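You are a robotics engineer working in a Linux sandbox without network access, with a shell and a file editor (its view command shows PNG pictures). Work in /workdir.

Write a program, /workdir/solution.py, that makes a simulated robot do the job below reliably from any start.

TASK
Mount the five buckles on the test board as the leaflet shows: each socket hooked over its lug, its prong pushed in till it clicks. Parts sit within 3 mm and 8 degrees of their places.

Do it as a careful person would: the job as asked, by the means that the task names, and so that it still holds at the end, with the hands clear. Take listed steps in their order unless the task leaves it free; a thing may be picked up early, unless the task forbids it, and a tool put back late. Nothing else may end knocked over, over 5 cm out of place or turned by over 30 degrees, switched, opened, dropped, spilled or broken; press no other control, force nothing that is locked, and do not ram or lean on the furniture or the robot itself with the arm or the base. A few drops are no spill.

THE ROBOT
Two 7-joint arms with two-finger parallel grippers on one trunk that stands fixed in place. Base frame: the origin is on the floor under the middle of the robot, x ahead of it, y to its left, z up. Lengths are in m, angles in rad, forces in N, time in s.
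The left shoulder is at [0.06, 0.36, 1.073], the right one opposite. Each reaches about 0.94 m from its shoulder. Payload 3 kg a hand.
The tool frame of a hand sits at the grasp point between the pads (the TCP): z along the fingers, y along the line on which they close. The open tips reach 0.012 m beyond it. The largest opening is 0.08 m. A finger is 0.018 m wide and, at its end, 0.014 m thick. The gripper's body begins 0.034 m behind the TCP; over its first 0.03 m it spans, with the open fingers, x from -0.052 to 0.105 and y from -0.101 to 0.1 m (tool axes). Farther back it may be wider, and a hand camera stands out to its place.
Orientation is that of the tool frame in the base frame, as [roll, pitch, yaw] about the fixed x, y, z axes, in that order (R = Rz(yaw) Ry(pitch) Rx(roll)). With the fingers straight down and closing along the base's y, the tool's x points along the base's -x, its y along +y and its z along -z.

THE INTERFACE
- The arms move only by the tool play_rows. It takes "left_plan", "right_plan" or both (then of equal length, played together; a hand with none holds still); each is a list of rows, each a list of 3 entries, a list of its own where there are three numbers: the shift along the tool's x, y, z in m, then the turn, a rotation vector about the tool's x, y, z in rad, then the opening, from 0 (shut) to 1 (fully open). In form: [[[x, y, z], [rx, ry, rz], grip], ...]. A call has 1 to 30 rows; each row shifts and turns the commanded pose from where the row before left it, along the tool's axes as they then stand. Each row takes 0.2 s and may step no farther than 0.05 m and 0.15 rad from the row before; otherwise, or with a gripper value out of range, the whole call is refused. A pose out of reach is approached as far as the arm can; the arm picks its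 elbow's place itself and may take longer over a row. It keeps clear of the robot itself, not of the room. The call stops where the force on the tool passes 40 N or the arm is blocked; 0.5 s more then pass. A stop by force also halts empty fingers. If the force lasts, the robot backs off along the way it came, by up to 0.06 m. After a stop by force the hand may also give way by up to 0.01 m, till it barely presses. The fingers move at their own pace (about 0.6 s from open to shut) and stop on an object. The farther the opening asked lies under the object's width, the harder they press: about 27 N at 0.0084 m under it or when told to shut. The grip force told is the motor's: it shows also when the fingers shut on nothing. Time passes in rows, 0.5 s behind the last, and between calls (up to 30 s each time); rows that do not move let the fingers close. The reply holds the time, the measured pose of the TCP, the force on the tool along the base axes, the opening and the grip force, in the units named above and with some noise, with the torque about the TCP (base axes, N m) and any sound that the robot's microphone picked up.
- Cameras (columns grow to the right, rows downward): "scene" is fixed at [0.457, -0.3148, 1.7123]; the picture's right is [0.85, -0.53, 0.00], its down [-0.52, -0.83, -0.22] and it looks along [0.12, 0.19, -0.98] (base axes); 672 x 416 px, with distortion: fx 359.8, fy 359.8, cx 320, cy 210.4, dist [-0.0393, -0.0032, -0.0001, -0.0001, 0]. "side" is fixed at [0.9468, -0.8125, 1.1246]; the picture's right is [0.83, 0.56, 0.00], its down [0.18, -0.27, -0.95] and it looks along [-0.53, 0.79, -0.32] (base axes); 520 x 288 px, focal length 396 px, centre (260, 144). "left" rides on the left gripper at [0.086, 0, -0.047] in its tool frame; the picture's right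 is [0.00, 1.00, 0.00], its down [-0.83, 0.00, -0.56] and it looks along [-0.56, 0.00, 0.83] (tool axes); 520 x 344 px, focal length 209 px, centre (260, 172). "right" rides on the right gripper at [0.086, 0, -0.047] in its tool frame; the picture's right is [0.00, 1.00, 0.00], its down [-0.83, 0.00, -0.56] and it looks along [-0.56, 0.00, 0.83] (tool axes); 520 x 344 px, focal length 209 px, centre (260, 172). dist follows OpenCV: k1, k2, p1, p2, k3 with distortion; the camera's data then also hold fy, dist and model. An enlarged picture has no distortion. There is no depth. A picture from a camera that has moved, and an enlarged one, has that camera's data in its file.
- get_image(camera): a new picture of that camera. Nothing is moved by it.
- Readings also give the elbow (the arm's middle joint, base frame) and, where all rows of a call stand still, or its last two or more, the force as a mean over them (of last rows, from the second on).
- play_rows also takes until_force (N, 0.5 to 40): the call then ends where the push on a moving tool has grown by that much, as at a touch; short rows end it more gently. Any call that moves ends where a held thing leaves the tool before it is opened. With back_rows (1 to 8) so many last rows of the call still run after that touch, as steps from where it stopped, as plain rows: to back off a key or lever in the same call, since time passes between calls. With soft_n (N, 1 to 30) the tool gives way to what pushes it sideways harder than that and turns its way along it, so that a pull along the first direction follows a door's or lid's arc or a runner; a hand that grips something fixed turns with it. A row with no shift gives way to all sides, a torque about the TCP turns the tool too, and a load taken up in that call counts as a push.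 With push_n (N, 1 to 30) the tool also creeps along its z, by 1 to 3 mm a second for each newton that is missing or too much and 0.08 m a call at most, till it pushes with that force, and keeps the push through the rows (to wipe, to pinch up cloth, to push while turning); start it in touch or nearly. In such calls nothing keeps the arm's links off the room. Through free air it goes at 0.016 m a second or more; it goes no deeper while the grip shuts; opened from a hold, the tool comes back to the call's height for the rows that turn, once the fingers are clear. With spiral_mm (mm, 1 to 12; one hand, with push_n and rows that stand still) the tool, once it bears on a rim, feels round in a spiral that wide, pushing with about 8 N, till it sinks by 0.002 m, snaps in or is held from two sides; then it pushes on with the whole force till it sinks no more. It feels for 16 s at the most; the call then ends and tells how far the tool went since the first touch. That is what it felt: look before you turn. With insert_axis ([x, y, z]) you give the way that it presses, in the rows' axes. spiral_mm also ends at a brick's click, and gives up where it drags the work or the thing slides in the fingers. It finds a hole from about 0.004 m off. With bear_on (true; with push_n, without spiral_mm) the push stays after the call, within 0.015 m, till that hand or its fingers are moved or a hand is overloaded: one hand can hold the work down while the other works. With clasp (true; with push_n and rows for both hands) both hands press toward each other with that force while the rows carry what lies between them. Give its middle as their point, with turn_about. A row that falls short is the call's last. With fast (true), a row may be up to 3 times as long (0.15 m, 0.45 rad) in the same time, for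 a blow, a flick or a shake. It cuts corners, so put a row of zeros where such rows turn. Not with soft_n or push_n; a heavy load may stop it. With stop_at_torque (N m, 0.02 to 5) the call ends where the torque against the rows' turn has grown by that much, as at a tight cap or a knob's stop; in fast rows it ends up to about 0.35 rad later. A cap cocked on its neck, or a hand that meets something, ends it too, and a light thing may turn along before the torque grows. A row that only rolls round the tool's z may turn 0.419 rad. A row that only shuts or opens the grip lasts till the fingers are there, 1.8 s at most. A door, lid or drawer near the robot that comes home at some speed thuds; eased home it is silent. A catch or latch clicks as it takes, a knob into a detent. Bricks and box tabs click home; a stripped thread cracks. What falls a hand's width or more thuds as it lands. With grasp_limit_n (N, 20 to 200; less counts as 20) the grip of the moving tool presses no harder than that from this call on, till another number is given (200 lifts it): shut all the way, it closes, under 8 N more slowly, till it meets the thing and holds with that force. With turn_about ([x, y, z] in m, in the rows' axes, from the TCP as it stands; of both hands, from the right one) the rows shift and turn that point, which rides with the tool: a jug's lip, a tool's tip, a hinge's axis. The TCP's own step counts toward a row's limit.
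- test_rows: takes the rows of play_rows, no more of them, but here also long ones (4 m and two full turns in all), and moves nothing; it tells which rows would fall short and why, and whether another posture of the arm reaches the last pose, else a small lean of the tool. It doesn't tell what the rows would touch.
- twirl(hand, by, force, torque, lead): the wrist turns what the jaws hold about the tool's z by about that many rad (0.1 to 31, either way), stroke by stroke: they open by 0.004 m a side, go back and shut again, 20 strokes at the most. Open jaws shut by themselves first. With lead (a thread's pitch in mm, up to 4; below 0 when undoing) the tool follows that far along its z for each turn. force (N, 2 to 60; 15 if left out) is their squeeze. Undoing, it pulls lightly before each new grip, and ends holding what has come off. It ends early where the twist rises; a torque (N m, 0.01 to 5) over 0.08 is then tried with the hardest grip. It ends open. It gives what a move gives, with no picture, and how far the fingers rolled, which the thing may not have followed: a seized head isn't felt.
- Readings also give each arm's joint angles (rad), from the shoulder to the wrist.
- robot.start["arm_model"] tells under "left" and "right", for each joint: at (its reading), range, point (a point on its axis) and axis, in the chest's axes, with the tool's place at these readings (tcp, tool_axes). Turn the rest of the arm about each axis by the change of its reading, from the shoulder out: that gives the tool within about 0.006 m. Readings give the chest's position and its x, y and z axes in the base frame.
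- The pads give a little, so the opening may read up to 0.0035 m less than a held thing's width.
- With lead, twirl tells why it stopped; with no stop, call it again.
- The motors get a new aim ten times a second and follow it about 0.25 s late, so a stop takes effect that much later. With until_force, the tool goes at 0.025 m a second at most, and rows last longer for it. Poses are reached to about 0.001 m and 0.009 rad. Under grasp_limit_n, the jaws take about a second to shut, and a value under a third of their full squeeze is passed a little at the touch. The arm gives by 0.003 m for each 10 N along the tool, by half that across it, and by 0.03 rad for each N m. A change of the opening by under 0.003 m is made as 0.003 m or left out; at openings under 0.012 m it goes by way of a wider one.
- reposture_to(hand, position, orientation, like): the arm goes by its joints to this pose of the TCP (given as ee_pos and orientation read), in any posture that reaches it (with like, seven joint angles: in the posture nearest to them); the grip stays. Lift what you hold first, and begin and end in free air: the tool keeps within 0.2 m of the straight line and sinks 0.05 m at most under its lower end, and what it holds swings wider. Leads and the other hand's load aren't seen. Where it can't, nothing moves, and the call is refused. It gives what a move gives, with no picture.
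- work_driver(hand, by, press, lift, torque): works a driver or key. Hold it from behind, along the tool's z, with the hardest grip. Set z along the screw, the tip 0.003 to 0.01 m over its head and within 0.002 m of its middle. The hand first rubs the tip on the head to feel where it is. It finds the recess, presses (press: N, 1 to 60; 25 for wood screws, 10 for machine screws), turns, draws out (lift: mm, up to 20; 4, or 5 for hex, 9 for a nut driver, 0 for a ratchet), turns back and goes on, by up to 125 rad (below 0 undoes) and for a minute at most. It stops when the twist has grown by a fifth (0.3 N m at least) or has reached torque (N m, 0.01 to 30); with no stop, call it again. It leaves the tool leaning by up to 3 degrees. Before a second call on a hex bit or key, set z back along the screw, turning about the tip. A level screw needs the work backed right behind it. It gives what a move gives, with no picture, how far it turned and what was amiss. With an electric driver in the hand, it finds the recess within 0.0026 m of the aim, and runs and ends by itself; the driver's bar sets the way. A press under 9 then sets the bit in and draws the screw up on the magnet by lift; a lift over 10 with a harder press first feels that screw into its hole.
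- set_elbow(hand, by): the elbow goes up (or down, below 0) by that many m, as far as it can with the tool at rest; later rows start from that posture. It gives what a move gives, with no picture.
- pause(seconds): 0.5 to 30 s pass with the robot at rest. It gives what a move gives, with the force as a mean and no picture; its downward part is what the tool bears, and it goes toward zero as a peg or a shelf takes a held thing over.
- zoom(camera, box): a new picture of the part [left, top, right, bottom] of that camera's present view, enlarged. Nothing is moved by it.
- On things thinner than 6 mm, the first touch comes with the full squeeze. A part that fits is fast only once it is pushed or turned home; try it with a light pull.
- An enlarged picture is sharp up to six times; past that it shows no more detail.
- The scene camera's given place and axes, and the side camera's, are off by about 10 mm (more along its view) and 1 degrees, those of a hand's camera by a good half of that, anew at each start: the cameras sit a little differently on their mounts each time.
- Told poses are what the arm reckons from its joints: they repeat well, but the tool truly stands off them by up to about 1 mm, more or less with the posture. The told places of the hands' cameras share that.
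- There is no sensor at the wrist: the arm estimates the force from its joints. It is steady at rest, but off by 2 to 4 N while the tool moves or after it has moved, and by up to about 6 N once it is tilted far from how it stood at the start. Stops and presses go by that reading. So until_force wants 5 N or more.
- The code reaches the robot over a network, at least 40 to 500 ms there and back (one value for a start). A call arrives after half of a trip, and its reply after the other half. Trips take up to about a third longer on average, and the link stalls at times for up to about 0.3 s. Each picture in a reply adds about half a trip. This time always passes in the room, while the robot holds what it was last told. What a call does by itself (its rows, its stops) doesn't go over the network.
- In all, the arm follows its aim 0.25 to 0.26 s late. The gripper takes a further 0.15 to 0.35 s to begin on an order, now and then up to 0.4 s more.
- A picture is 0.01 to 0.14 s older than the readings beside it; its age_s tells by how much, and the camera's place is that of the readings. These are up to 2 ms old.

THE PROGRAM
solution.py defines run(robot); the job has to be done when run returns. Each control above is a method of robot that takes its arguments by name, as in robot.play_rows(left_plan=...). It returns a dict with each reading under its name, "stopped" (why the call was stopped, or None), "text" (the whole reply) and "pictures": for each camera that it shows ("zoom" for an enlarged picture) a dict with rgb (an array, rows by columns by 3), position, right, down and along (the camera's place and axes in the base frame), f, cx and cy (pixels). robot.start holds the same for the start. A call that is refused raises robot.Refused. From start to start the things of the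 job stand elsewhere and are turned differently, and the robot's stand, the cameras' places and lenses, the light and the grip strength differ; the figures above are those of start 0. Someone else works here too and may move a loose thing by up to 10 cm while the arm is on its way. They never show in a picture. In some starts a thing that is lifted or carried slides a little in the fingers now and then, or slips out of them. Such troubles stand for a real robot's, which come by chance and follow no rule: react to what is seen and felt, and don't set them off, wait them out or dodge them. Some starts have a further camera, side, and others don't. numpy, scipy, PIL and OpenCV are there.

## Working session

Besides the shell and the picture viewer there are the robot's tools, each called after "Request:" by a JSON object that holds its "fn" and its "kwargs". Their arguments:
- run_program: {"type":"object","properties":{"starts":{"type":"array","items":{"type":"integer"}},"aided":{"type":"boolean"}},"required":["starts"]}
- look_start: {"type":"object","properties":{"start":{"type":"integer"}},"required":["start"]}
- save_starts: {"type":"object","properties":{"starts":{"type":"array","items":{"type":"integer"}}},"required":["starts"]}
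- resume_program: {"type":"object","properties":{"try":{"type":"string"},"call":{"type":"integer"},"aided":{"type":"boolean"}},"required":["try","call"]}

Start 0 reads:
time: 0.0
left_ee_pos: [0.5822, 0.2111, 1.0152]
left_orientation: [-3.142, 0.0, -3.141]
left_ft_force: [0.0, 0.0, 0.0]
left_moment: [0.0, 0.0, 0.0]
left_opening: 0.08
left_gripper_force: 0.0
left_joint angles: [0.195, 0.047, 0.084, 2.161, -0.005, 0.932, 0.283]
left_elbow: [0.1541, 0.334, 1.3849]
right_ee_pos: [0.4307, -0.2945, 1.017]
right_orientation: [3.141, -0.002, -3.141]
right_ft_force: [0.0, 0.0, 0.0]
right_moment: [0.0, 0.0, 0.0]
right_opening: 0.08
right_gripper_force: 0.0
right_joint angles: [0.082, -0.461, 0.093, 2.686, 0.052, 0.918, 0.134]
right_elbow: [-0.0072, -0.358, 1.3931]
chest position: [-0.0, 0.0001, 1.0729]
chest axes: [[1.0, 0.0, 0.0], [0.0, 1.0, 0.0], [0.0, 0.0, 1.0]]
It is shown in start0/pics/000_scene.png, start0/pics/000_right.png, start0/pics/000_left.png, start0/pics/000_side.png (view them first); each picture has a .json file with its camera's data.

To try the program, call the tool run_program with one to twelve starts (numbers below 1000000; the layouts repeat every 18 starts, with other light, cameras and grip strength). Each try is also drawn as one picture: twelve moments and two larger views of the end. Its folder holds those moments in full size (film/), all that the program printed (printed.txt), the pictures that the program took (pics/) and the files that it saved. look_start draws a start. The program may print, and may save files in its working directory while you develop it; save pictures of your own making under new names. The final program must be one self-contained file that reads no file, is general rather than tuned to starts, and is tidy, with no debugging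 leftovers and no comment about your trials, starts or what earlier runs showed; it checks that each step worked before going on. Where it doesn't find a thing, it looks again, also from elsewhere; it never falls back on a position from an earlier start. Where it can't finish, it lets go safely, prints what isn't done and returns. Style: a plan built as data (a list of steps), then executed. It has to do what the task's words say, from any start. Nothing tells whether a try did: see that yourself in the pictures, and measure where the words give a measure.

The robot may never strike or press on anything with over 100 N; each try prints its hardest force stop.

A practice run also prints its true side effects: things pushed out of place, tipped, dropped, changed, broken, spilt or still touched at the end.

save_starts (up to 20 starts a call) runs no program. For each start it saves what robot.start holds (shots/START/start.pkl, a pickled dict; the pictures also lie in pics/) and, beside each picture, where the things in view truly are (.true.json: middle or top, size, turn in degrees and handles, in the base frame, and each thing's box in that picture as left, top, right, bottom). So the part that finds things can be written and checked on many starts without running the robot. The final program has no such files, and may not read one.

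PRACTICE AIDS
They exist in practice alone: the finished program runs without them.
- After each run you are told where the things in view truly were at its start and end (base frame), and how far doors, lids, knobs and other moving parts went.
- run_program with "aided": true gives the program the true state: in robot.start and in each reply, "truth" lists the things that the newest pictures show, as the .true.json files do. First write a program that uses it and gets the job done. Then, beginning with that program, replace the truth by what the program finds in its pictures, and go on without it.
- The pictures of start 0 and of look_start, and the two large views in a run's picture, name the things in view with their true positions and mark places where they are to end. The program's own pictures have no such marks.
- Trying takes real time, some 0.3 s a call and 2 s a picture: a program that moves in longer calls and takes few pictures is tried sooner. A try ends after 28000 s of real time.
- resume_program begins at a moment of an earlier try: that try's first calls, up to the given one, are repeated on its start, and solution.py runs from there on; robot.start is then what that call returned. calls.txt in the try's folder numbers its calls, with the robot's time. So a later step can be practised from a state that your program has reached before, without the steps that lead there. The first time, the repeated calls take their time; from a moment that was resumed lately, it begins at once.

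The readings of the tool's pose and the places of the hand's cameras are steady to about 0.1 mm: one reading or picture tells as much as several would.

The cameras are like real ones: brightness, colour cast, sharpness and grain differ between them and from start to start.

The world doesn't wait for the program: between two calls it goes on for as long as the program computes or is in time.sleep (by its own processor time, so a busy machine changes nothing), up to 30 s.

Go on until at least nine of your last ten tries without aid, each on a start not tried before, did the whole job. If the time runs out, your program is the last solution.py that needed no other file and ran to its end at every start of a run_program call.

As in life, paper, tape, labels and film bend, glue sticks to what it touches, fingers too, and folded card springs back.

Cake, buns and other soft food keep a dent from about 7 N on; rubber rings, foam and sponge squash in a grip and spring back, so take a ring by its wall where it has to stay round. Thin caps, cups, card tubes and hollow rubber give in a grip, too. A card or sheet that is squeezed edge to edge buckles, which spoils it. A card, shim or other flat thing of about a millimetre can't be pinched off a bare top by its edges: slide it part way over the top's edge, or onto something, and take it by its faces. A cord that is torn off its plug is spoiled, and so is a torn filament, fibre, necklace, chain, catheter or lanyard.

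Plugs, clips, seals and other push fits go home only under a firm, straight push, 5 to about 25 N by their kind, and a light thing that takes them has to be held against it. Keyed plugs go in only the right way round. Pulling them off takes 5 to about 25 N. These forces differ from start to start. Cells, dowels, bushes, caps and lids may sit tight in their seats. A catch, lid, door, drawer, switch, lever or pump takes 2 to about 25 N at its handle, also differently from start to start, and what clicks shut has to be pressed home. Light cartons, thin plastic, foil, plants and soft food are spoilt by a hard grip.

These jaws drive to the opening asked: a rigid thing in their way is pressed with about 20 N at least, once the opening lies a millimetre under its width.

```bash
cd /workdir; ls -laR . | head -50; cat start0/pics/*.json
```

```text
.:
total 16
drwxr-xr-x  4 agent agent 4096 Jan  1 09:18 .
drwxr-xr-x 22 root  root  4096 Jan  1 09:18 ..
drwxr-xr-x  2 agent agent 4096 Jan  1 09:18 pics
drwxr-xr-x  3 agent agent 4096 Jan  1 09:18 start0

./pics:
total 8
drwxr-xr-x 2 agent agent 4096 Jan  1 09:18 .
drwxr-xr-x 4 agent agent 4096 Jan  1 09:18 ..

./start0:
total 12
drwxr-xr-x 3 agent agent 4096 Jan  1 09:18 .
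drwxr-xr-x 4 agent agent 4096 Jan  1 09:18 ..
drwxr-xr-x 2 agent agent 4096 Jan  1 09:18 pics

./start0/pics:
total 1196
drwxr-xr-x 2 agent agent   4096 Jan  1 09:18 .
drwxr-xr-x 3 agent agent   4096 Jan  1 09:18 ..
-rw-r--r-- 1 agent agent    194 Jan  1  1970 000_left.json
-rw-r--r-- 1 agent agent 243068 Jan  1  1970 000_left.png
-rw-r--r-- 1 agent agent    191 Jan  1  1970 000_right.json
-rw-r--r-- 1 agent agent 254970 Jan  1  1970 000_right.png
-rw-r--r-- 1 agent agent    279 Jan  1  1970 000_scene.json
-rw-r--r-- 1 agent agent 435024 Jan  1  1970 000_scene.png
-rw-r--r-- 1 agent agent    196 Jan  1  1970 000_side.json
-rw-r--r-- 1 agent agent 257553 Jan  1  1970 000_side.png
{"position": [0.4959, 0.211, 1.0621], "right": [-0.0025, 1.0, 0.0003], "down": [0.8273, 0.0019, 0.5617], "along": [0.5617, 0.0016, -0.8273], "f": 208.8, "cx": 260.0, "cy": 172.0, "age_s": 0.105}{"position": [0.345, -0.2947, 1.0642], "right": [-0.0013, 1.0, 0.0], "down": [0.8279, 0.001, 0.5609], "along": [0.5609, 0.0008, -0.8279], "f": 208.8, "cx": 260.0, "cy": 172.0, "age_s": 0.104}{"position": [0.457, -0.3148, 1.7123], "right": [0.8479, -0.5301, 0.0], "down": [-0.5169, -0.8268, -0.2218], "along": [0.1176, 0.1881, -0.9751], "f": 359.8, "cx": 320.0, "cy": 210.4, "fy": 359.8, "dist": [-0.0393, -0.0032, -0.0001, -0.0001, 0], "model": "radial", "age_s": 0.137}{"position": [0.9468, -0.8125, 1.1246], "right": [0.83, 0.5577, 0.0], "down": [0.1807, -0.2689, -0.9461], "along": [-0.5277, 0.7853, -0.3239], "f": 395.6, "cx": 260.0, "cy": 144.0, "age_s": 0.129}
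```

View /workdir/start0/pics/000_scene.png

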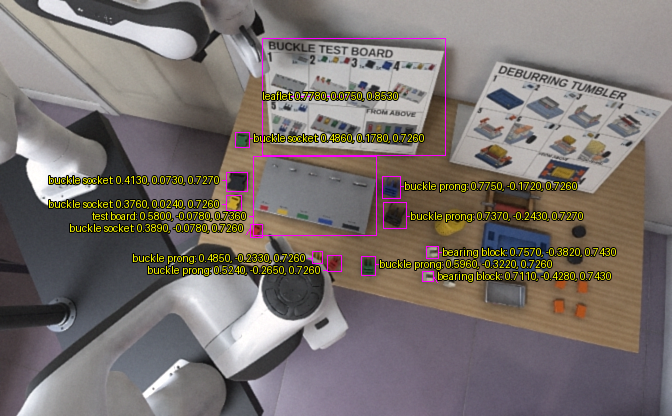

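View /workdir/start0/pics/000_right.png

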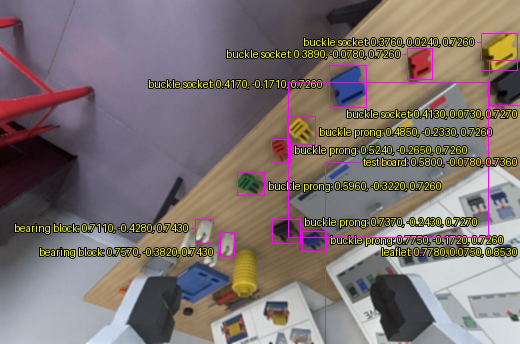

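View /workdir/start0/pics/000_left.png

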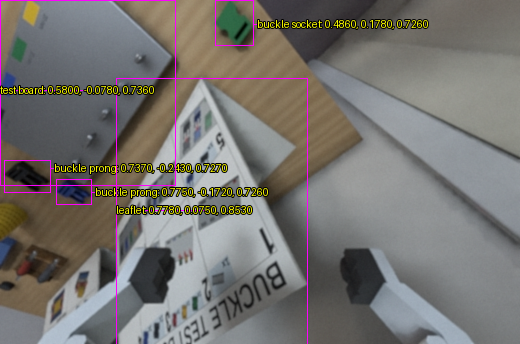

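View /workdir/start0/pics/000_side.png

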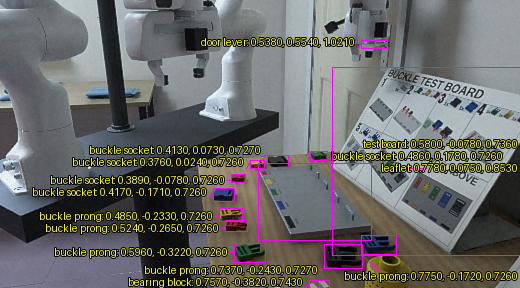

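Request:
{"fn": "save_starts", "kwargs": {"starts": [0,1,2,3,4,5,6,7,8,9,10,11,12,13,14,15,16,17]}}

```text
shots/0: start.pkl, pics/000_scene.true.json, pics/000_right.true.json, pics/000_left.true.json, pics/000_side.true.json
shots/1: start.pkl, pics/000_scene.true.json, pics/000_right.true.json, pics/000_left.true.json, pics/000_side.true.json
shots/2: start.pkl, pics/000_scene.true.json, pics/000_right.true.json, pics/000_left.true.json, pics/000_side.true.json
shots/3: start.pkl, pics/000_scene.true.json, pics/000_right.true.json, pics/000_left.true.json, pics/000_side.true.json
shots/4: start.pkl, pics/000_scene.true.json, pics/000_right.true.json, pics/000_left.true.json, pics/000_side.true.json
shots/5: start.pkl, pics/000_scene.true.json, pics/000_right.true.json, pics/000_left.true.json, pics/000_side.true.json
shots/6: start.pkl, pics/000_scene.true.json, pics/000_right.true.json, pics/000_left.true.json, pics/000_side.true.json
shots/7: start.pkl, pics/000_scene.true.json, pics/000_right.true.json, pics/000_left.true.json, pics/000_side.true.json
shots/8: start.pkl, pics/000_scene.true.json, pics/000_right.true.json, pics/000_left.true.json, pics/000_side.true.json
shots/9: start.pkl, pics/000_scene.true.json, pics/000_right.true.json, pics/000_left.true.json, pics/000_side.true.json
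shots/10: start.pkl, pics/000_scene.true.json, pics/000_right.true.json, pics/000_left.true.json, pics/000_side.true.json
shots/11: start.pkl, pics/000_scene.true.json, pics/000_right.true.json, pics/000_left.true.json, pics/000_side.true.json
shots/12: start.pkl, pics/000_scene.true.json, pics/000_right.true.json, pics/000_left.true.json, pics/000_side.true.json
shots/13: start.pkl, pics/000_scene.true.json, pics/000_right.true.json, pics/000_left.true.json, pics/000_side.true.json
shots/14: start.pkl, pics/000_scene.true.json, pics/000_right.true.json, pics/000_left.true.json, pics/000_side.true.json
shots/15: start.pkl, pics/000_scene.true.json, pics/000_right.true.json, pics/000_left.true.json, pics/000_side.true.json
shots/16: start.pkl, pics/000_scene.true.json, pics/000_right.true.json, pics/000_left.true.json, pics/000_side.true.json
shots/17: start.pkl, pics/000_scene.true.json, pics/000_right.true.json, pics/000_left.true.json, pics/000_side.true.json
```

```bash
cd /workdir; cat > solution.py <<'E'
import numpy as np
from PIL import Image
def run(robot):
    print({k:(v if k!='pictures' else list(v)) for k,v in robot.start.items()})
    for box in ([255,30,455,165],[260,50,360,115],[350,50,450,115],[260,95,360,160],[345,100,445,165],[215,120,415,280],[250,150,380,240]):
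        r=robot.zoom(camera='scene',box=box)
        print(r['text'])
        print({k:(v if k!='rgb' else v.shape) for k,v in r['pictures']['zoom'].items()})
    r=robot.zoom(camera='side',box=[330,60,520,260])
E
nproc; free -g; python3 -c "import cv2,scipy,numpy,sys;print(cv2.__version__,scipy.__version__,numpy.__version__,sys.version)"; pip list 2>/dev/null
```

```text
2
               total        used        free      shared  buff/cache   available
Mem:               3           0           3           0           0           3
Swap:              0           0           0
4.12.0 1.16.1 2.3.5 3.13.15 (main, Aug  5 2026, 12:25:43) [GCC 15.3.0]
```

Request:
{"fn": "run_program", "kwargs": {"starts": [0], "aided": true}}

```text
start 0: the program ran to its end; ended at 1 s after 8 calls; force stops 0; side effects: none; picture: runs/002_start0/film.png
truly, at the start (base frame, m): buckle socket middle [0.389, -0.078, 0.726], turned -62.0 degrees; buckle socket middle [0.376, 0.024, 0.726], turned -51.0 degrees; buckle socket middle [0.486, 0.178, 0.726], turned -42.0 degrees; buckle socket middle [0.417, -0.171, 0.726], turned -62.0 degrees; buckle socket middle [0.413, 0.073, 0.727], turned -42.0 degrees; buckle prong middle [0.524, -0.265, 0.726], turned -64.0 degrees; buckle prong middle [0.485, -0.233, 0.726], turned -42.0 degrees; buckle prong middle [0.596, -0.322, 0.726], turned -35.0 degrees; buckle prong middle [0.775, -0.172, 0.726], turned -49.0 degrees; buckle prong middle [0.737, -0.243, 0.727], turned -57.0 degrees; leaflet middle [0.778, 0.075, 0.853], turned -37.0 degrees; door lever middle [0.538, 0.554, 1.021], turned to -0.0 degrees (shut 0.0, open 40.0); test board middle [0.58, -0.078, 0.736], turned -45.0 degrees; bearing block middle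 [0.711, -0.428, 0.743], turned -39.0 degrees; bearing block middle [0.757, -0.382, 0.743], turned -31.0 degrees
truly, at the end (base frame, m): buckle socket middle [0.389, -0.078, 0.726], turned -62.0 degrees; buckle socket middle [0.376, 0.024, 0.726], turned -51.0 degrees; buckle socket middle [0.486, 0.178, 0.726], turned -42.0 degrees; buckle socket middle [0.417, -0.171, 0.726], turned -62.0 degrees; buckle socket middle [0.413, 0.073, 0.727], turned -42.0 degrees; buckle prong middle [0.524, -0.265, 0.726], turned -64.0 degrees; buckle prong middle [0.485, -0.233, 0.726], turned -42.0 degrees; buckle prong middle [0.596, -0.322, 0.726], turned -35.0 degrees; buckle prong middle [0.775, -0.172, 0.726], turned -49.0 degrees; buckle prong middle [0.737, -0.243, 0.727], turned -57.0 degrees; leaflet middle [0.778, 0.075, 0.853], turned -37.0 degrees; door lever middle [0.538, 0.554, 1.021], turned to -0.0 degrees (shut 0.0, open 40.0); test board middle [0.58, -0.078, 0.736], turned -45.0 degrees; bearing block middle [0.711, -0.428, 0.743], turned -39.0 degrees; bearing block middle [0.757, -0.382, 0.743], turned -31.0 degrees
truly, parts that move: door lever turns from 0 (shut) to 40 (open) degrees: -0 at the start, -0 to -0 on the way, -0 at the end
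 0.0, 1.0], [-0.0826, 0.9966, 0.0], [-0.4434, -0.0368, 0.8956], [-0.1644, 0.9856, -0.0409], [0.7862, 0.1058, -0.6088], [-0.1332, 0.9911, 0.0003], [-0.0012, 0.0001, -1.0]], 'slides': [False, False, False, False, False, False, False], 'tcp': [0.4306, -0.2947, -0.056], 'tool_axes': [[-1.0, 0.0006, 0.0012], [0.0006, 1.0, 0.0001], [-0.0012, 0.0001, -1.0]]}}}
3.02 times; it has an f, cx and cy of its own
{'position': array([ 0.457 , -0.3148,  1.7123]), 'right': array([ 0.8479, -0.5301,  0.    ]), 'down': array([-0.5169, -0.8268, -0.2218]), 'along': array([ 0.1176,  0.1881, -0.9751]), 'f': 1084.9, 'cx': 228.1, 'cy': 552.9, 'age_s': 0.13, 'rgb': (416, 672, 3)}
6.29 times; it has an f, cx and cy of its own
{'position': array([ 0.457 , -0.3148,  1.7123]), 'right': array([ 0.8479, -0.5301,  0.    ]), 'down': array([-0.5169, -0.8268, -0.2218]), 'along': array([ 0.1176,  0.1881, -0.9751]), 'f': 2261.6, 'cx': 399.5, 'cy': 1017.5, 'age_s': 0.127, 'rgb': (416, 672, 3)}
6.22 times; it has an f, cx and cy of its own
{'position': array([ 0.457 , -0.3148,  1.7123]), 'right': array([ 0.8479, -0.5301,  0.    ]), 'down': array([-0.5169, -0.8268, -0.2218]), 'along': array([ 0.1176,  0.1881, -0.9751]), 'f': 2237.2, 'cx': -167.4, 'cy': 1011.0, 'age_s': 0.124, 'rgb': (416, 672, 3)}
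6.35 times; it has an f, cx and cy of its own
{'position': array([ 0.457 , -0.3148,  1.7123]), 'right': array([ 0.8479, -0.5301,  0.    ]), 'down': array([-0.5169, -0.8268, -0.2218]), 'along': array([ 0.1176,  0.1881, -0.9751]), 'f': 2283.4, 'cx': 399.8, 'cy': 736.2, 'age_s': 0.111, 'rgb': (416, 672, 3)}
6.31 times; it has an f, cx and cy of its own
{'position': array([ 0.457 , -0.3148,  1.7123]), 'right': array([ 0.8479, -0.5301,  0.    ]), 'down': array([-0.5169, -0.8268, -0.2218]), 'along': array([ 0.1176,  0.1881, -0.9751]), 'f': 2270.9, 'cx': -141.1, 'cy': 702.5, 'age_s': 0.108, 'rgb': (416, 672, 3)}
2.59 times; it has an f, cx and cy of its own
{'position': array([ 0.457 , -0.3148,  1.7123]), 'right': array([ 0.8479, -0.5301,  0.    ]), 'down': array([-0.5169, -0.8268, -0.2218]), 'along': array([ 0.1176,  0.1881, -0.9751]), 'f': 930.2, 'cx': 348.9, 'cy': 234.9, 'age_s': 0.129, 'rgb': (416, 672, 3)}
4.61 times; it has an f, cx and cy of its own
{'position': array([ 0.457 , -0.3148,  1.7123]), 'right': array([ 0.8479, -0.5301,  0.    ]), 'down': array([-0.5169, -0.8268, -0.2218]), 'along': array([ 0.1176,  0.1881, -0.9751]), 'f': 1659.4, 'cx': 359.0, 'cy': 279.3, 'age_s': 0.126, 'rgb': (416, 672, 3)}
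```

```bash
cd /workdir; ls -R runs | head -60; cat runs/002_start0/printed.txt | head -c 5000; echo; cat shots/0/pics/000_scene.true.json; ls shots/0 shots/0/pics
```

```text
runs:
002_start0

runs/002_start0:
calls.txt
film
film.png
pics
printed.txt
solution.py

runs/002_start0/film:
00_0s.png
01_0s.png
02_0s.png
03_0s.png
04_0s.png
05_0s.png
06_1s.png
07_1s.png
08_1s.png
09_1s.png
10_1s.png
11_1s.png

runs/002_start0/pics:
000_left.json
000_left.png
000_right.json
000_right.png
000_scene.json
000_scene.png
000_side.json
000_side.png
001_zoom.json
001_zoom.png
002_zoom.json
002_zoom.png
003_zoom.json
003_zoom.png
004_zoom.json
004_zoom.png
005_zoom.json
005_zoom.png
006_zoom.json
006_zoom.png
007_zoom.json
007_zoom.png
008_zoom.json
008_zoom.png
{'stopped': None, 'text': 'time: 0.0\nleft_ee_pos: [0.5822, 0.2111, 1.0152]\nleft_orientation: [-3.142, 0.0, -3.141]\nleft_ft_force: [0.0, 0.0, 0.0]\nleft_moment: [0.0, 0.0, 0.0]\nleft_opening: 0.08\nleft_gripper_force: 0.0\nleft_joint angles: [0.195, 0.047, 0.084, 2.161, -0.005, 0.932, 0.283]\nleft_elbow: [0.1541, 0.334, 1.3849]\nright_ee_pos: [0.4307, -0.2945, 1.017]\nright_orientation: [3.141, -0.002, -3.141]\nright_ft_force: [0.0, 0.0, 0.0]\nright_moment: [0.0, 0.0, 0.0]\nright_opening: 0.08\nright_gripper_force: 0.0\nright_joint angles: [0.082, -0.461, 0.093, 2.686, 0.052, 0.918, 0.134]\nright_elbow: [-0.0072, -0.358, 1.3931]\nchest position: [-0.0, 0.0001, 1.0729]\nchest axes: [[1.0, 0.0, 0.0], [0.0, 1.0, 0.0], [0.0, 0.0, 1.0]]', 'time': 0.0, 'left_ee_pos': [0.5822, 0.2111, 1.0152], 'left_orientation': [-3.142, 0.0, -3.141], 'left_ft_force': [0.0, 0.0, 0.0], 'left_moment': [0.0, 0.0, 0.0], 'left_opening': 0.08, 'left_gripper_force': 0.0, 'left_joint angles': [0.195, 0.047, 0.084, 2.161, -0.005, 0.932, 0.283], 'left_elbow':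 [0.1541, 0.334, 1.3849], 'right_ee_pos': [0.4307, -0.2945, 1.017], 'right_orientation': [3.141, -0.002, -3.141], 'right_ft_force': [0.0, 0.0, 0.0], 'right_moment': [0.0, 0.0, 0.0], 'right_opening': 0.08, 'right_gripper_force': 0.0, 'right_joint angles': [0.082, -0.461, 0.093, 2.686, 0.052, 0.918, 0.134], 'right_elbow': [-0.0072, -0.358, 1.3931], 'chest position': [-0.0, 0.0001, 1.0729], 'chest axes': [[1.0, 0.0, 0.0], [0.0, 1.0, 0.0], [0.0, 0.0, 1.0]], 'truth': [{'name': 'buckle socket', 'centre': [0.389, -0.078, 0.726], 'size': [0.023, 0.011, 0.032], 'yaw': -62.0, 'tilt': 90, 'foot_top_z': [0.72, 0.731]}, {'name': 'buckle socket', 'centre': [0.376, 0.024, 0.726], 'size': [0.028, 0.012, 0.036], 'yaw': -51.0, 'tilt': 90, 'foot_top_z': [0.72, 0.732]}, {'name': 'buckle socket', 'centre': [0.486, 0.178, 0.726], 'size': [0.033, 0.012, 0.039], 'yaw': -42.0, 'tilt': 90, 'foot_top_z': [0.72, 0.732]}, {'name': 'buckle socket', 'centre': [0.417, -0.171, 0.726], 'size': [0.04, 0.013, 0.043], 'yaw': -62.0, 'tilt': 90, 'foot_top_z': [0.72, 0.733]}, {'name': 'buckle socket', 'centre': [0.413, 0.073, 0.727], 'size': [0.048, 0.014, 0.048], 'yaw': -42.0, 'tilt': 90, 'foot_top_z': [0.72, 0.734]}, {'name': 'buckle prong', 'centre': [0.524, -0.265, 0.726], 'size': [0.023, 0.011, 0.041], 'yaw': -64.0, 'tilt': 90, 'foot_top_z': [0.72, 0.731]}, {'name': 'buckle prong', 'centre': [0.485, -0.233, 0.726], 'size': [0.028, 0.012, 0.044], 'yaw': -42.0, 'tilt': 90, 'foot_top_z': [0.72, 0.732]}, {'name': 'buckle prong', 'centre': [0.596, -0.322, 0.726], 'size': [0.033, 0.012, 0.048], 'yaw': -35.0, 'tilt': 90, 'foot_top_z': [0.72, 0.732]}, {'name': 'buckle prong', 'centre': [0.775, -0.172, 0.726], 'size': [0.04, 0.013, 0.052], 'yaw': -49.0, 'tilt': 90, 'foot_top_z': [0.72, 0.733]}, {'name': 'buckle prong',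 'centre': [0.737, -0.243, 0.727], 'size': [0.048, 0.014, 0.058], 'yaw': -57.0, 'tilt': 90, 'foot_top_z': [0.72, 0.734]}, {'name': 'leaflet', 'centre': [0.778, 0.075, 0.853], 'size': [0.42, 0.193, 0.265], 'yaw': -37.0, 'tilt': 0, 'foot_top_z': [0.72, 0.985]}, {'name': 'door lever', 'centre': [0.538, 0.554, 1.021], 'handles': [[0.461, 0.52, 1.022]], 'moves': 'turns', 'axis': [-0.71, -0.71, 0.0], 'pivot': [0.552, 0.512, 1.02], 'now': -0.0, 'shut_open': [0.0, 40.0]}, {'name': 'test board', 'centre': [0.58, -0.078, 0.736], 'size': [0.316, 0.16, 0.032], 'yaw': -45.0, 'tilt': 0, 'foot_top_z': [0.72, 0.752]}, {'name': 'bearing block', 'centre': [0.711, -0.428, 0.743], 'size': [0.016, 0.024, 0.046], 'yaw': -39.0, 'tilt': 0, 'foot_top_z': [0.72, 0.766]}, {'name': 'bearing block', 'centre': [0.757, -0.382, 0.743], 'size': [0.016, 0.024, 0.046], 'yaw': -31.0, 'tilt': 0, 'foot_top_z': [0.72, 0.766]}], 'pictures': ['scene', 'right', 'left', 'side'], 'arm_model': {'left': {'at': [0.19495, 0.048, 0.0836, 2.16159, -0.00541, 0.93235, 0.28187], 'range': [[-2.86234, 2.86234], [-1.72788, 1.72788], [-2.86234, 2.86234], [0.10472, 3.03687], [-2.86234, 2.86234], [-0.57596, 3.12414], [-3.64774, 2.07694]], 'point': [[0.06, 0.36, 0.0], [0.06, 0.36, 0.0], [0.0749, 0.3571, 0.3156], [0.1541, 0.3344, 0.3117], [0.4976, 0.2354, 0.149], [0.4976, 0.2354, 0.149], [0.5822, 0.211, 0.042]], 'axis': [[0.0, 0.0, -1.0], [0.1938, 0.981, 0.0], [-0.0471, 0.0093, -0.9989], [0.275, 0.9614, -0.004], [-0.7713, 0.2231, 0.5961], [0.2781, 0.9606, 0.0003], [0.0, -0.0003, 1.0]], 'slides': [False, False, False, False, False, False, False], 'tcp': [0.5822, 0.211, -0.058], 'tool_axes': [[-1.0, -0.0002, 0.0], [-0.0002, 1.0, 0.0003], [0.0, 0.0003, -1.0]]}, 'right': {'at': [0.08273, -0.46112, 0.09215, 2.68536, 0.05201, 0.91752, 0.13422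], 'range': [[-2.86234, 2.86234], [-1.72788, 1.72788], [-2.86234, 2.86234], [0.10472, 3.03687], [-2.86234, 2.86234], [-0.57596, 3.12414], [-3.64774, 2.07694]], 'point': [[0.06, -0.36, 0.0], [0.06, -0.36, 0.0], [-0.0801, -0.3716, 0.283], [-0.0074, -0.358, 0.3196], [0.3436, -0.3064, 0.1511], [0.3436, -0.3064, 0.1511], [0.4307, -0.2947, 0.044]]
{"time_s": 0.0, "things": [{"name": "buckle socket", "centre": [0.389, -0.078, 0.726], "size": [0.023, 0.011, 0.032], "yaw": -62.0, "tilt": 90, "foot_top_z": [0.72, 0.731], "box": [250, 224, 262, 237]}, {"name": "buckle socket", "centre": [0.376, 0.024, 0.726], "size": [0.028, 0.012, 0.036], "yaw": -51.0, "tilt": 90, "foot_top_z": [0.72, 0.732], "box": [226, 195, 241, 210]}, {"name": "buckle socket", "centre": [0.486, 0.178, 0.726], "size": [0.033, 0.012, 0.039], "yaw": -42.0, "tilt": 90, "foot_top_z": [0.72, 0.732], "box": [235, 132, 249, 147]}, {"name": "buckle socket", "centre": [0.417, -0.171, 0.726], "size": [0.04, 0.013, 0.043], "yaw": -62.0, "tilt": 90, "foot_top_z": [0.72, 0.733]}, {"name": "buckle socket", "centre": [0.413, 0.073, 0.727], "size": [0.048, 0.014, 0.048], "yaw": -42.0, "tilt": 90, "foot_top_z": [0.72, 0.734], "box": [226, 172, 247, 191]}, {"name": "buckle prong", "centre": [0.524, -0.265, 0.726], "size": [0.023, 0.011, 0.041], "yaw": -64.0, "tilt": 90, "foot_top_z": [0.72, 0.731], "box": [327, 255, 341, 271]}, {"name": "buckle prong", "centre": [0.485, -0.233, 0.726], "size": [0.028, 0.012, 0.044], "yaw": -42.0, "tilt": 90, "foot_top_z": [0.72, 0.732], "box": [312, 251, 322, 263]}, {"name": "buckle prong", "centre": [0.596, -0.322, 0.726], "size": [0.033, 0.012, 0.048], "yaw": -35.0, "tilt": 90, "foot_top_z": [0.72, 0.732], "box": [361, 256, 375, 275]}, {"name": "buckle prong", "centre": [0.775, -0.172, 0.726],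 "size": [0.04, 0.013, 0.052], "yaw": -49.0, "tilt": 90, "foot_top_z": [0.72, 0.733], "box": [382, 176, 400, 198]}, {"name": "buckle prong", "centre": [0.737, -0.243, 0.727], "size": [0.048, 0.014, 0.058], "yaw": -57.0, "tilt": 90, "foot_top_z": [0.72, 0.734], "box": [383, 202, 406, 228]}, {"name": "leaflet", "centre": [0.778, 0.075, 0.853], "size": [0.42, 0.193, 0.265], "yaw": -37.0, "tilt": 0, "foot_top_z": [0.72, 0.985], "box": [262, 38, 445, 155]}, {"name": "door lever", "centre": [0.538, 0.554, 1.021], "handles": [[0.461, 0.52, 1.022]], "moves": "turns", "axis": [-0.71, -0.71, 0.0], "pivot": [0.552, 0.512, 1.02], "now": -0.0, "shut_open": [0.0, 40.0]}, {"name": "test board", "centre": [0.58, -0.078, 0.736], "size": [0.316, 0.16, 0.032], "yaw": -45.0, "tilt": 0, "foot_top_z": [0.72, 0.752], "box": [253, 156, 376, 235]}, {"name": "bearing block", "centre": [0.711, -0.428, 0.743], "size": [0.016, 0.024, 0.046], "yaw": -39.0, "tilt": 0, "foot_top_z": [0.72, 0.766], "box": [422, 271, 433, 281]}, {"name": "bearing block", "centre": [0.757, -0.382, 0.743], "size": [0.016, 0.024, 0.046], "yaw": -31.0, "tilt": 0, "foot_top_z": [0.72, 0.766], "box": [426, 246, 438, 258]}]}shots/0:
pics
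start.pkl

shots/0/pics:
000_left.json
000_left.png
000_left.true.json
000_right.json
000_right.png
000_right.true.json
000_scene.json
000_scene.png
000_scene.true.json
000_side.json
000_side.png
000_side.true.json
```

View /workdir/runs/002_start0/pics/001_zoom.png

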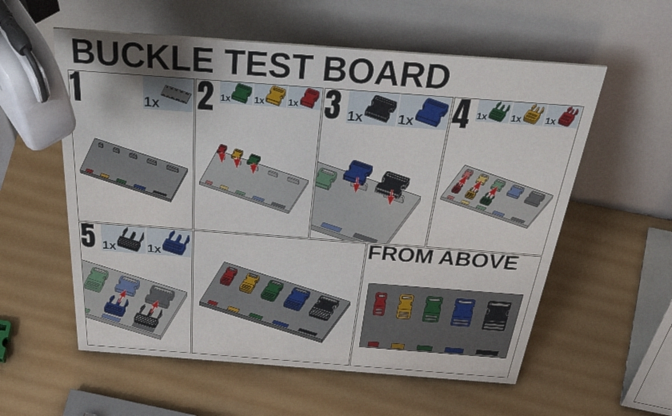

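```bash
cd /workdir; mkdir -p tmp; cat > mont.py <<'E'
import sys
from PIL import Image
def mont(files,out,cols=2,scale=1):
    ims=[Image.open(f).convert('RGB') if isinstance(f,str) else Image.fromarray(f) for f in files]
    ims=[i.resize((int(i.width*scale),int(i.height*scale)),Image.LANCZOS) for i in ims]
    w=max(i.width for i in ims);h=max(i.height for i in ims)
    rows=(len(ims)+cols-1)//cols
    M=Image.new('RGB',(w*cols,h*rows))
    for k,i in enumerate(ims): M.paste(i,((k%cols)*w,(k//cols)*h))
    M.save(out)
if __name__=='__main__':
    mont(sys.argv[4:],sys.argv[1],int(sys.argv[2]),float(sys.argv[3]))
E
python3 mont.py tmp/a.png 2 1.3 runs/002_start0/pics/00[2345]_zoom.png; python3 mont.py tmp/b.png 2 1.3 runs/002_start0/pics/00[678]_zoom.png
```

```text
(no output)
```

View /workdir/tmp/a.png

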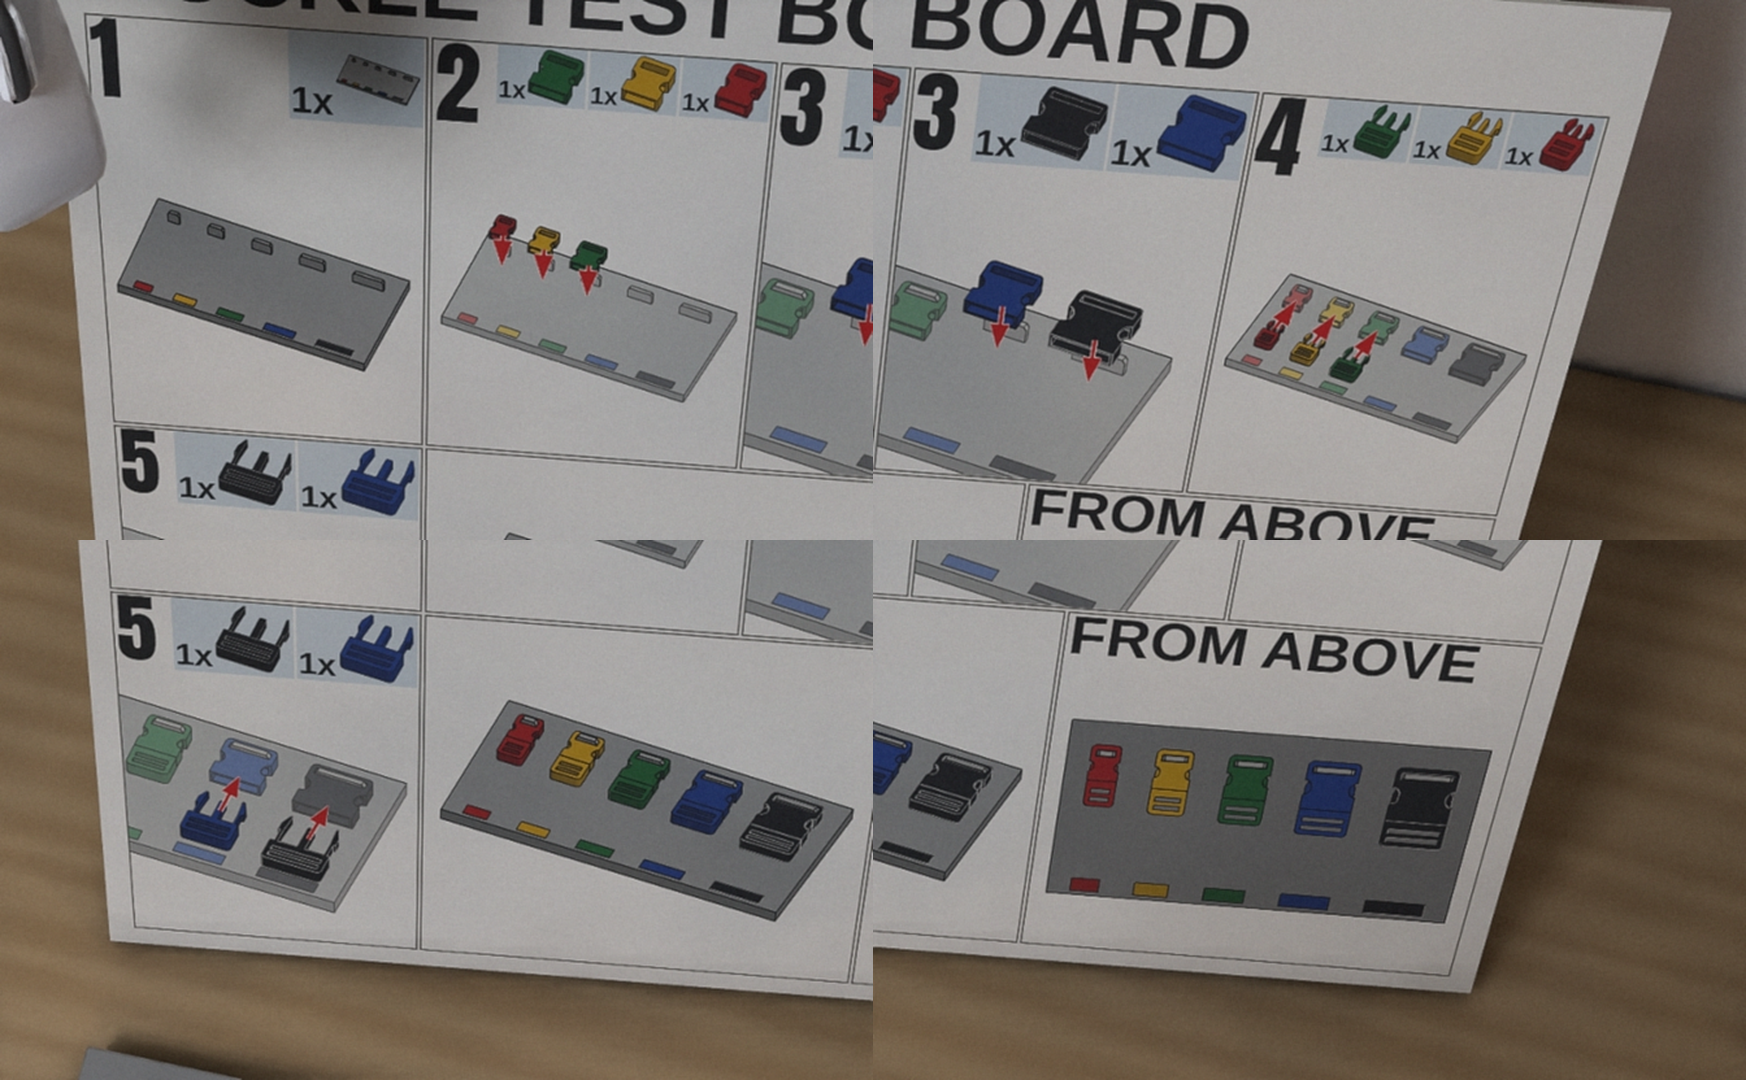

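View /workdir/tmp/b.png

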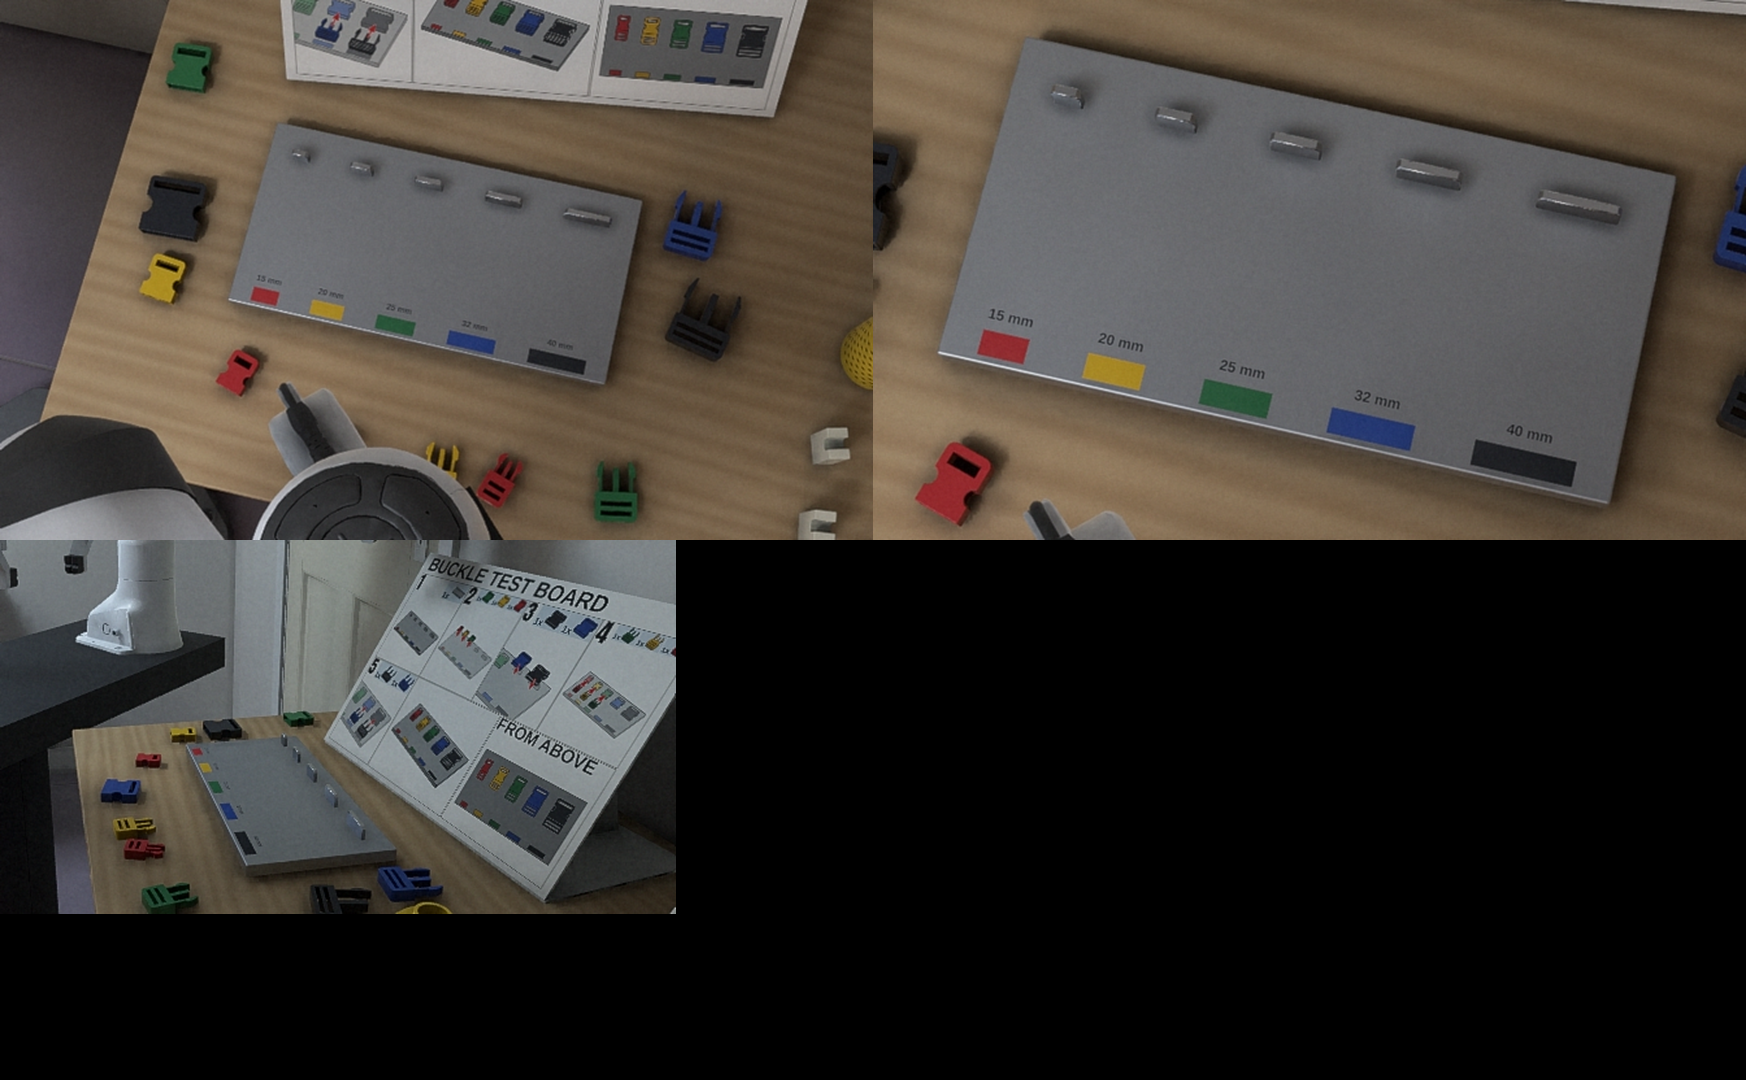

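```bash
cd /workdir; python3 mont.py tmp/a.png 3 0.95 shots/{1,2,3,4,5,6,7,8,9}/pics/000_scene.png; python3 mont.py tmp/b.png 3 0.95 shots/{10,11,12,13,14,15,16,17,0}/pics/000_scene.png
cat > lay.py <<'E'
import json,glob,pickle,numpy as np
for s in range(18):
    T={}
    for f in glob.glob(f'shots/{s}/pics/*.true.json'):
        for t in json.load(open(f))['things']:
            T[(t['name'],tuple(t['centre']))]=t
    st=pickle.load(open(f'shots/{s}/start.pkl','rb'))
    print('---',s,list(st['pictures']),st['left_ee_pos'],st['right_ee_pos'],st['chest position'], np.round(st['pictures']['scene']['position'],2))
    b=[t for t in T.values() if t['name']=='test board'][0]
    a=np.radians(b['yaw']);R=np.array([[np.cos(a),np.sin(a)],[-np.sin(a),np.cos(a)]])
    print('board',b['centre'],b['yaw'],b['size'])
    for t in sorted(T.values(),key=lambda t:(t['name'],t.get('size',[0]))):
        if t['name'].startswith('buckle') or t['name']=='leaflet':
            print('  ',t['name'][-6:],t['size'],t['centre'],t['yaw'],t['tilt'],' rel',np.round(R@(np.array(t['centre'][:2])-b['centre'][:2]),3),t['yaw']-b['yaw'])
    print('  others',sorted(set(t['name'] for t in T.values())))
E
python3 lay.py > tmp/lay.txt; head -60 tmp/lay.txt; grep -E '^(---|board)' tmp/lay.txt
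```

```text
--- 0 ['scene', 'right', 'left', 'side'] [0.5822, 0.2111, 1.0152] [0.4307, -0.2945, 1.017] [-0.0, 0.0001, 1.0729] [ 0.46 -0.31  1.71]
board [0.58, -0.078, 0.736] -45.0 [0.316, 0.16, 0.032]
    prong [0.023, 0.011, 0.041] [0.524, -0.265, 0.726] -64.0 90  rel [ 0.093 -0.172] -19.0
    prong [0.028, 0.012, 0.044] [0.485, -0.233, 0.726] -42.0 90  rel [ 0.042 -0.177] 3.0
    prong [0.033, 0.012, 0.048] [0.596, -0.322, 0.726] -35.0 90  rel [ 0.184 -0.161] 10.0
    prong [0.04, 0.013, 0.052] [0.775, -0.172, 0.726] -49.0 90  rel [0.204 0.071] -4.0
    prong [0.048, 0.014, 0.058] [0.737, -0.243, 0.727] -57.0 90  rel [ 0.228 -0.006] -12.0
   socket [0.023, 0.011, 0.032] [0.389, -0.078, 0.726] -62.0 90  rel [-0.135 -0.135] -17.0
   socket [0.028, 0.012, 0.036] [0.376, 0.024, 0.726] -51.0 90  rel [-0.216 -0.072] -6.0
   socket [0.033, 0.012, 0.039] [0.486, 0.178, 0.726] -42.0 90  rel [-0.247  0.115] 3.0
   socket [0.04, 0.013, 0.043] [0.417, -0.171, 0.726] -62.0 90  rel [-0.049 -0.181] -17.0
   socket [0.048, 0.014, 0.048] [0.413, 0.073, 0.727] -42.0 90  rel [-0.225 -0.011] 3.0
   eaflet [0.42, 0.193, 0.265] [0.778, 0.075, 0.853] -37.0 0  rel [0.032 0.248] 8.0
  others ['bearing block', 'buckle prong', 'buckle socket', 'door lever', 'leaflet', 'test board']
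--- 1 ['scene', 'right', 'left', 'side'] [0.6212, 0.2821, 1.0134] [0.6166, -0.2989, 1.0442] [0.0001, -0.0, 1.0729] [ 0.23 -0.09  1.68]
--- 0 ['scene', 'right', 'left', 'side'] [0.5822, 0.2111, 1.0152] [0.4307, -0.2945, 1.017] [-0.0, 0.0001, 1.0729] [ 0.46 -0.31  1.71]
board [0.58, -0.078, 0.736] -45.0 [0.316, 0.16, 0.032]
--- 1 ['scene', 'right', 'left', 'side'] [0.6212, 0.2821, 1.0134] [0.6166, -0.2989, 1.0442] [0.0001, -0.0, 1.0729] [ 0.23 -0.09  1.68]Traceback (most recent call last):
  File "/workdir/lay.py", line 9, in <module>
    b=[t for t in T.values() if t['name']=='test board'][0]
      ~~~~~~~~~~~~~~~~~~~~~~~~~~~~~~~~~~~~~~~~~~~~~~~~~~^^^
IndexError: list index out of range
```

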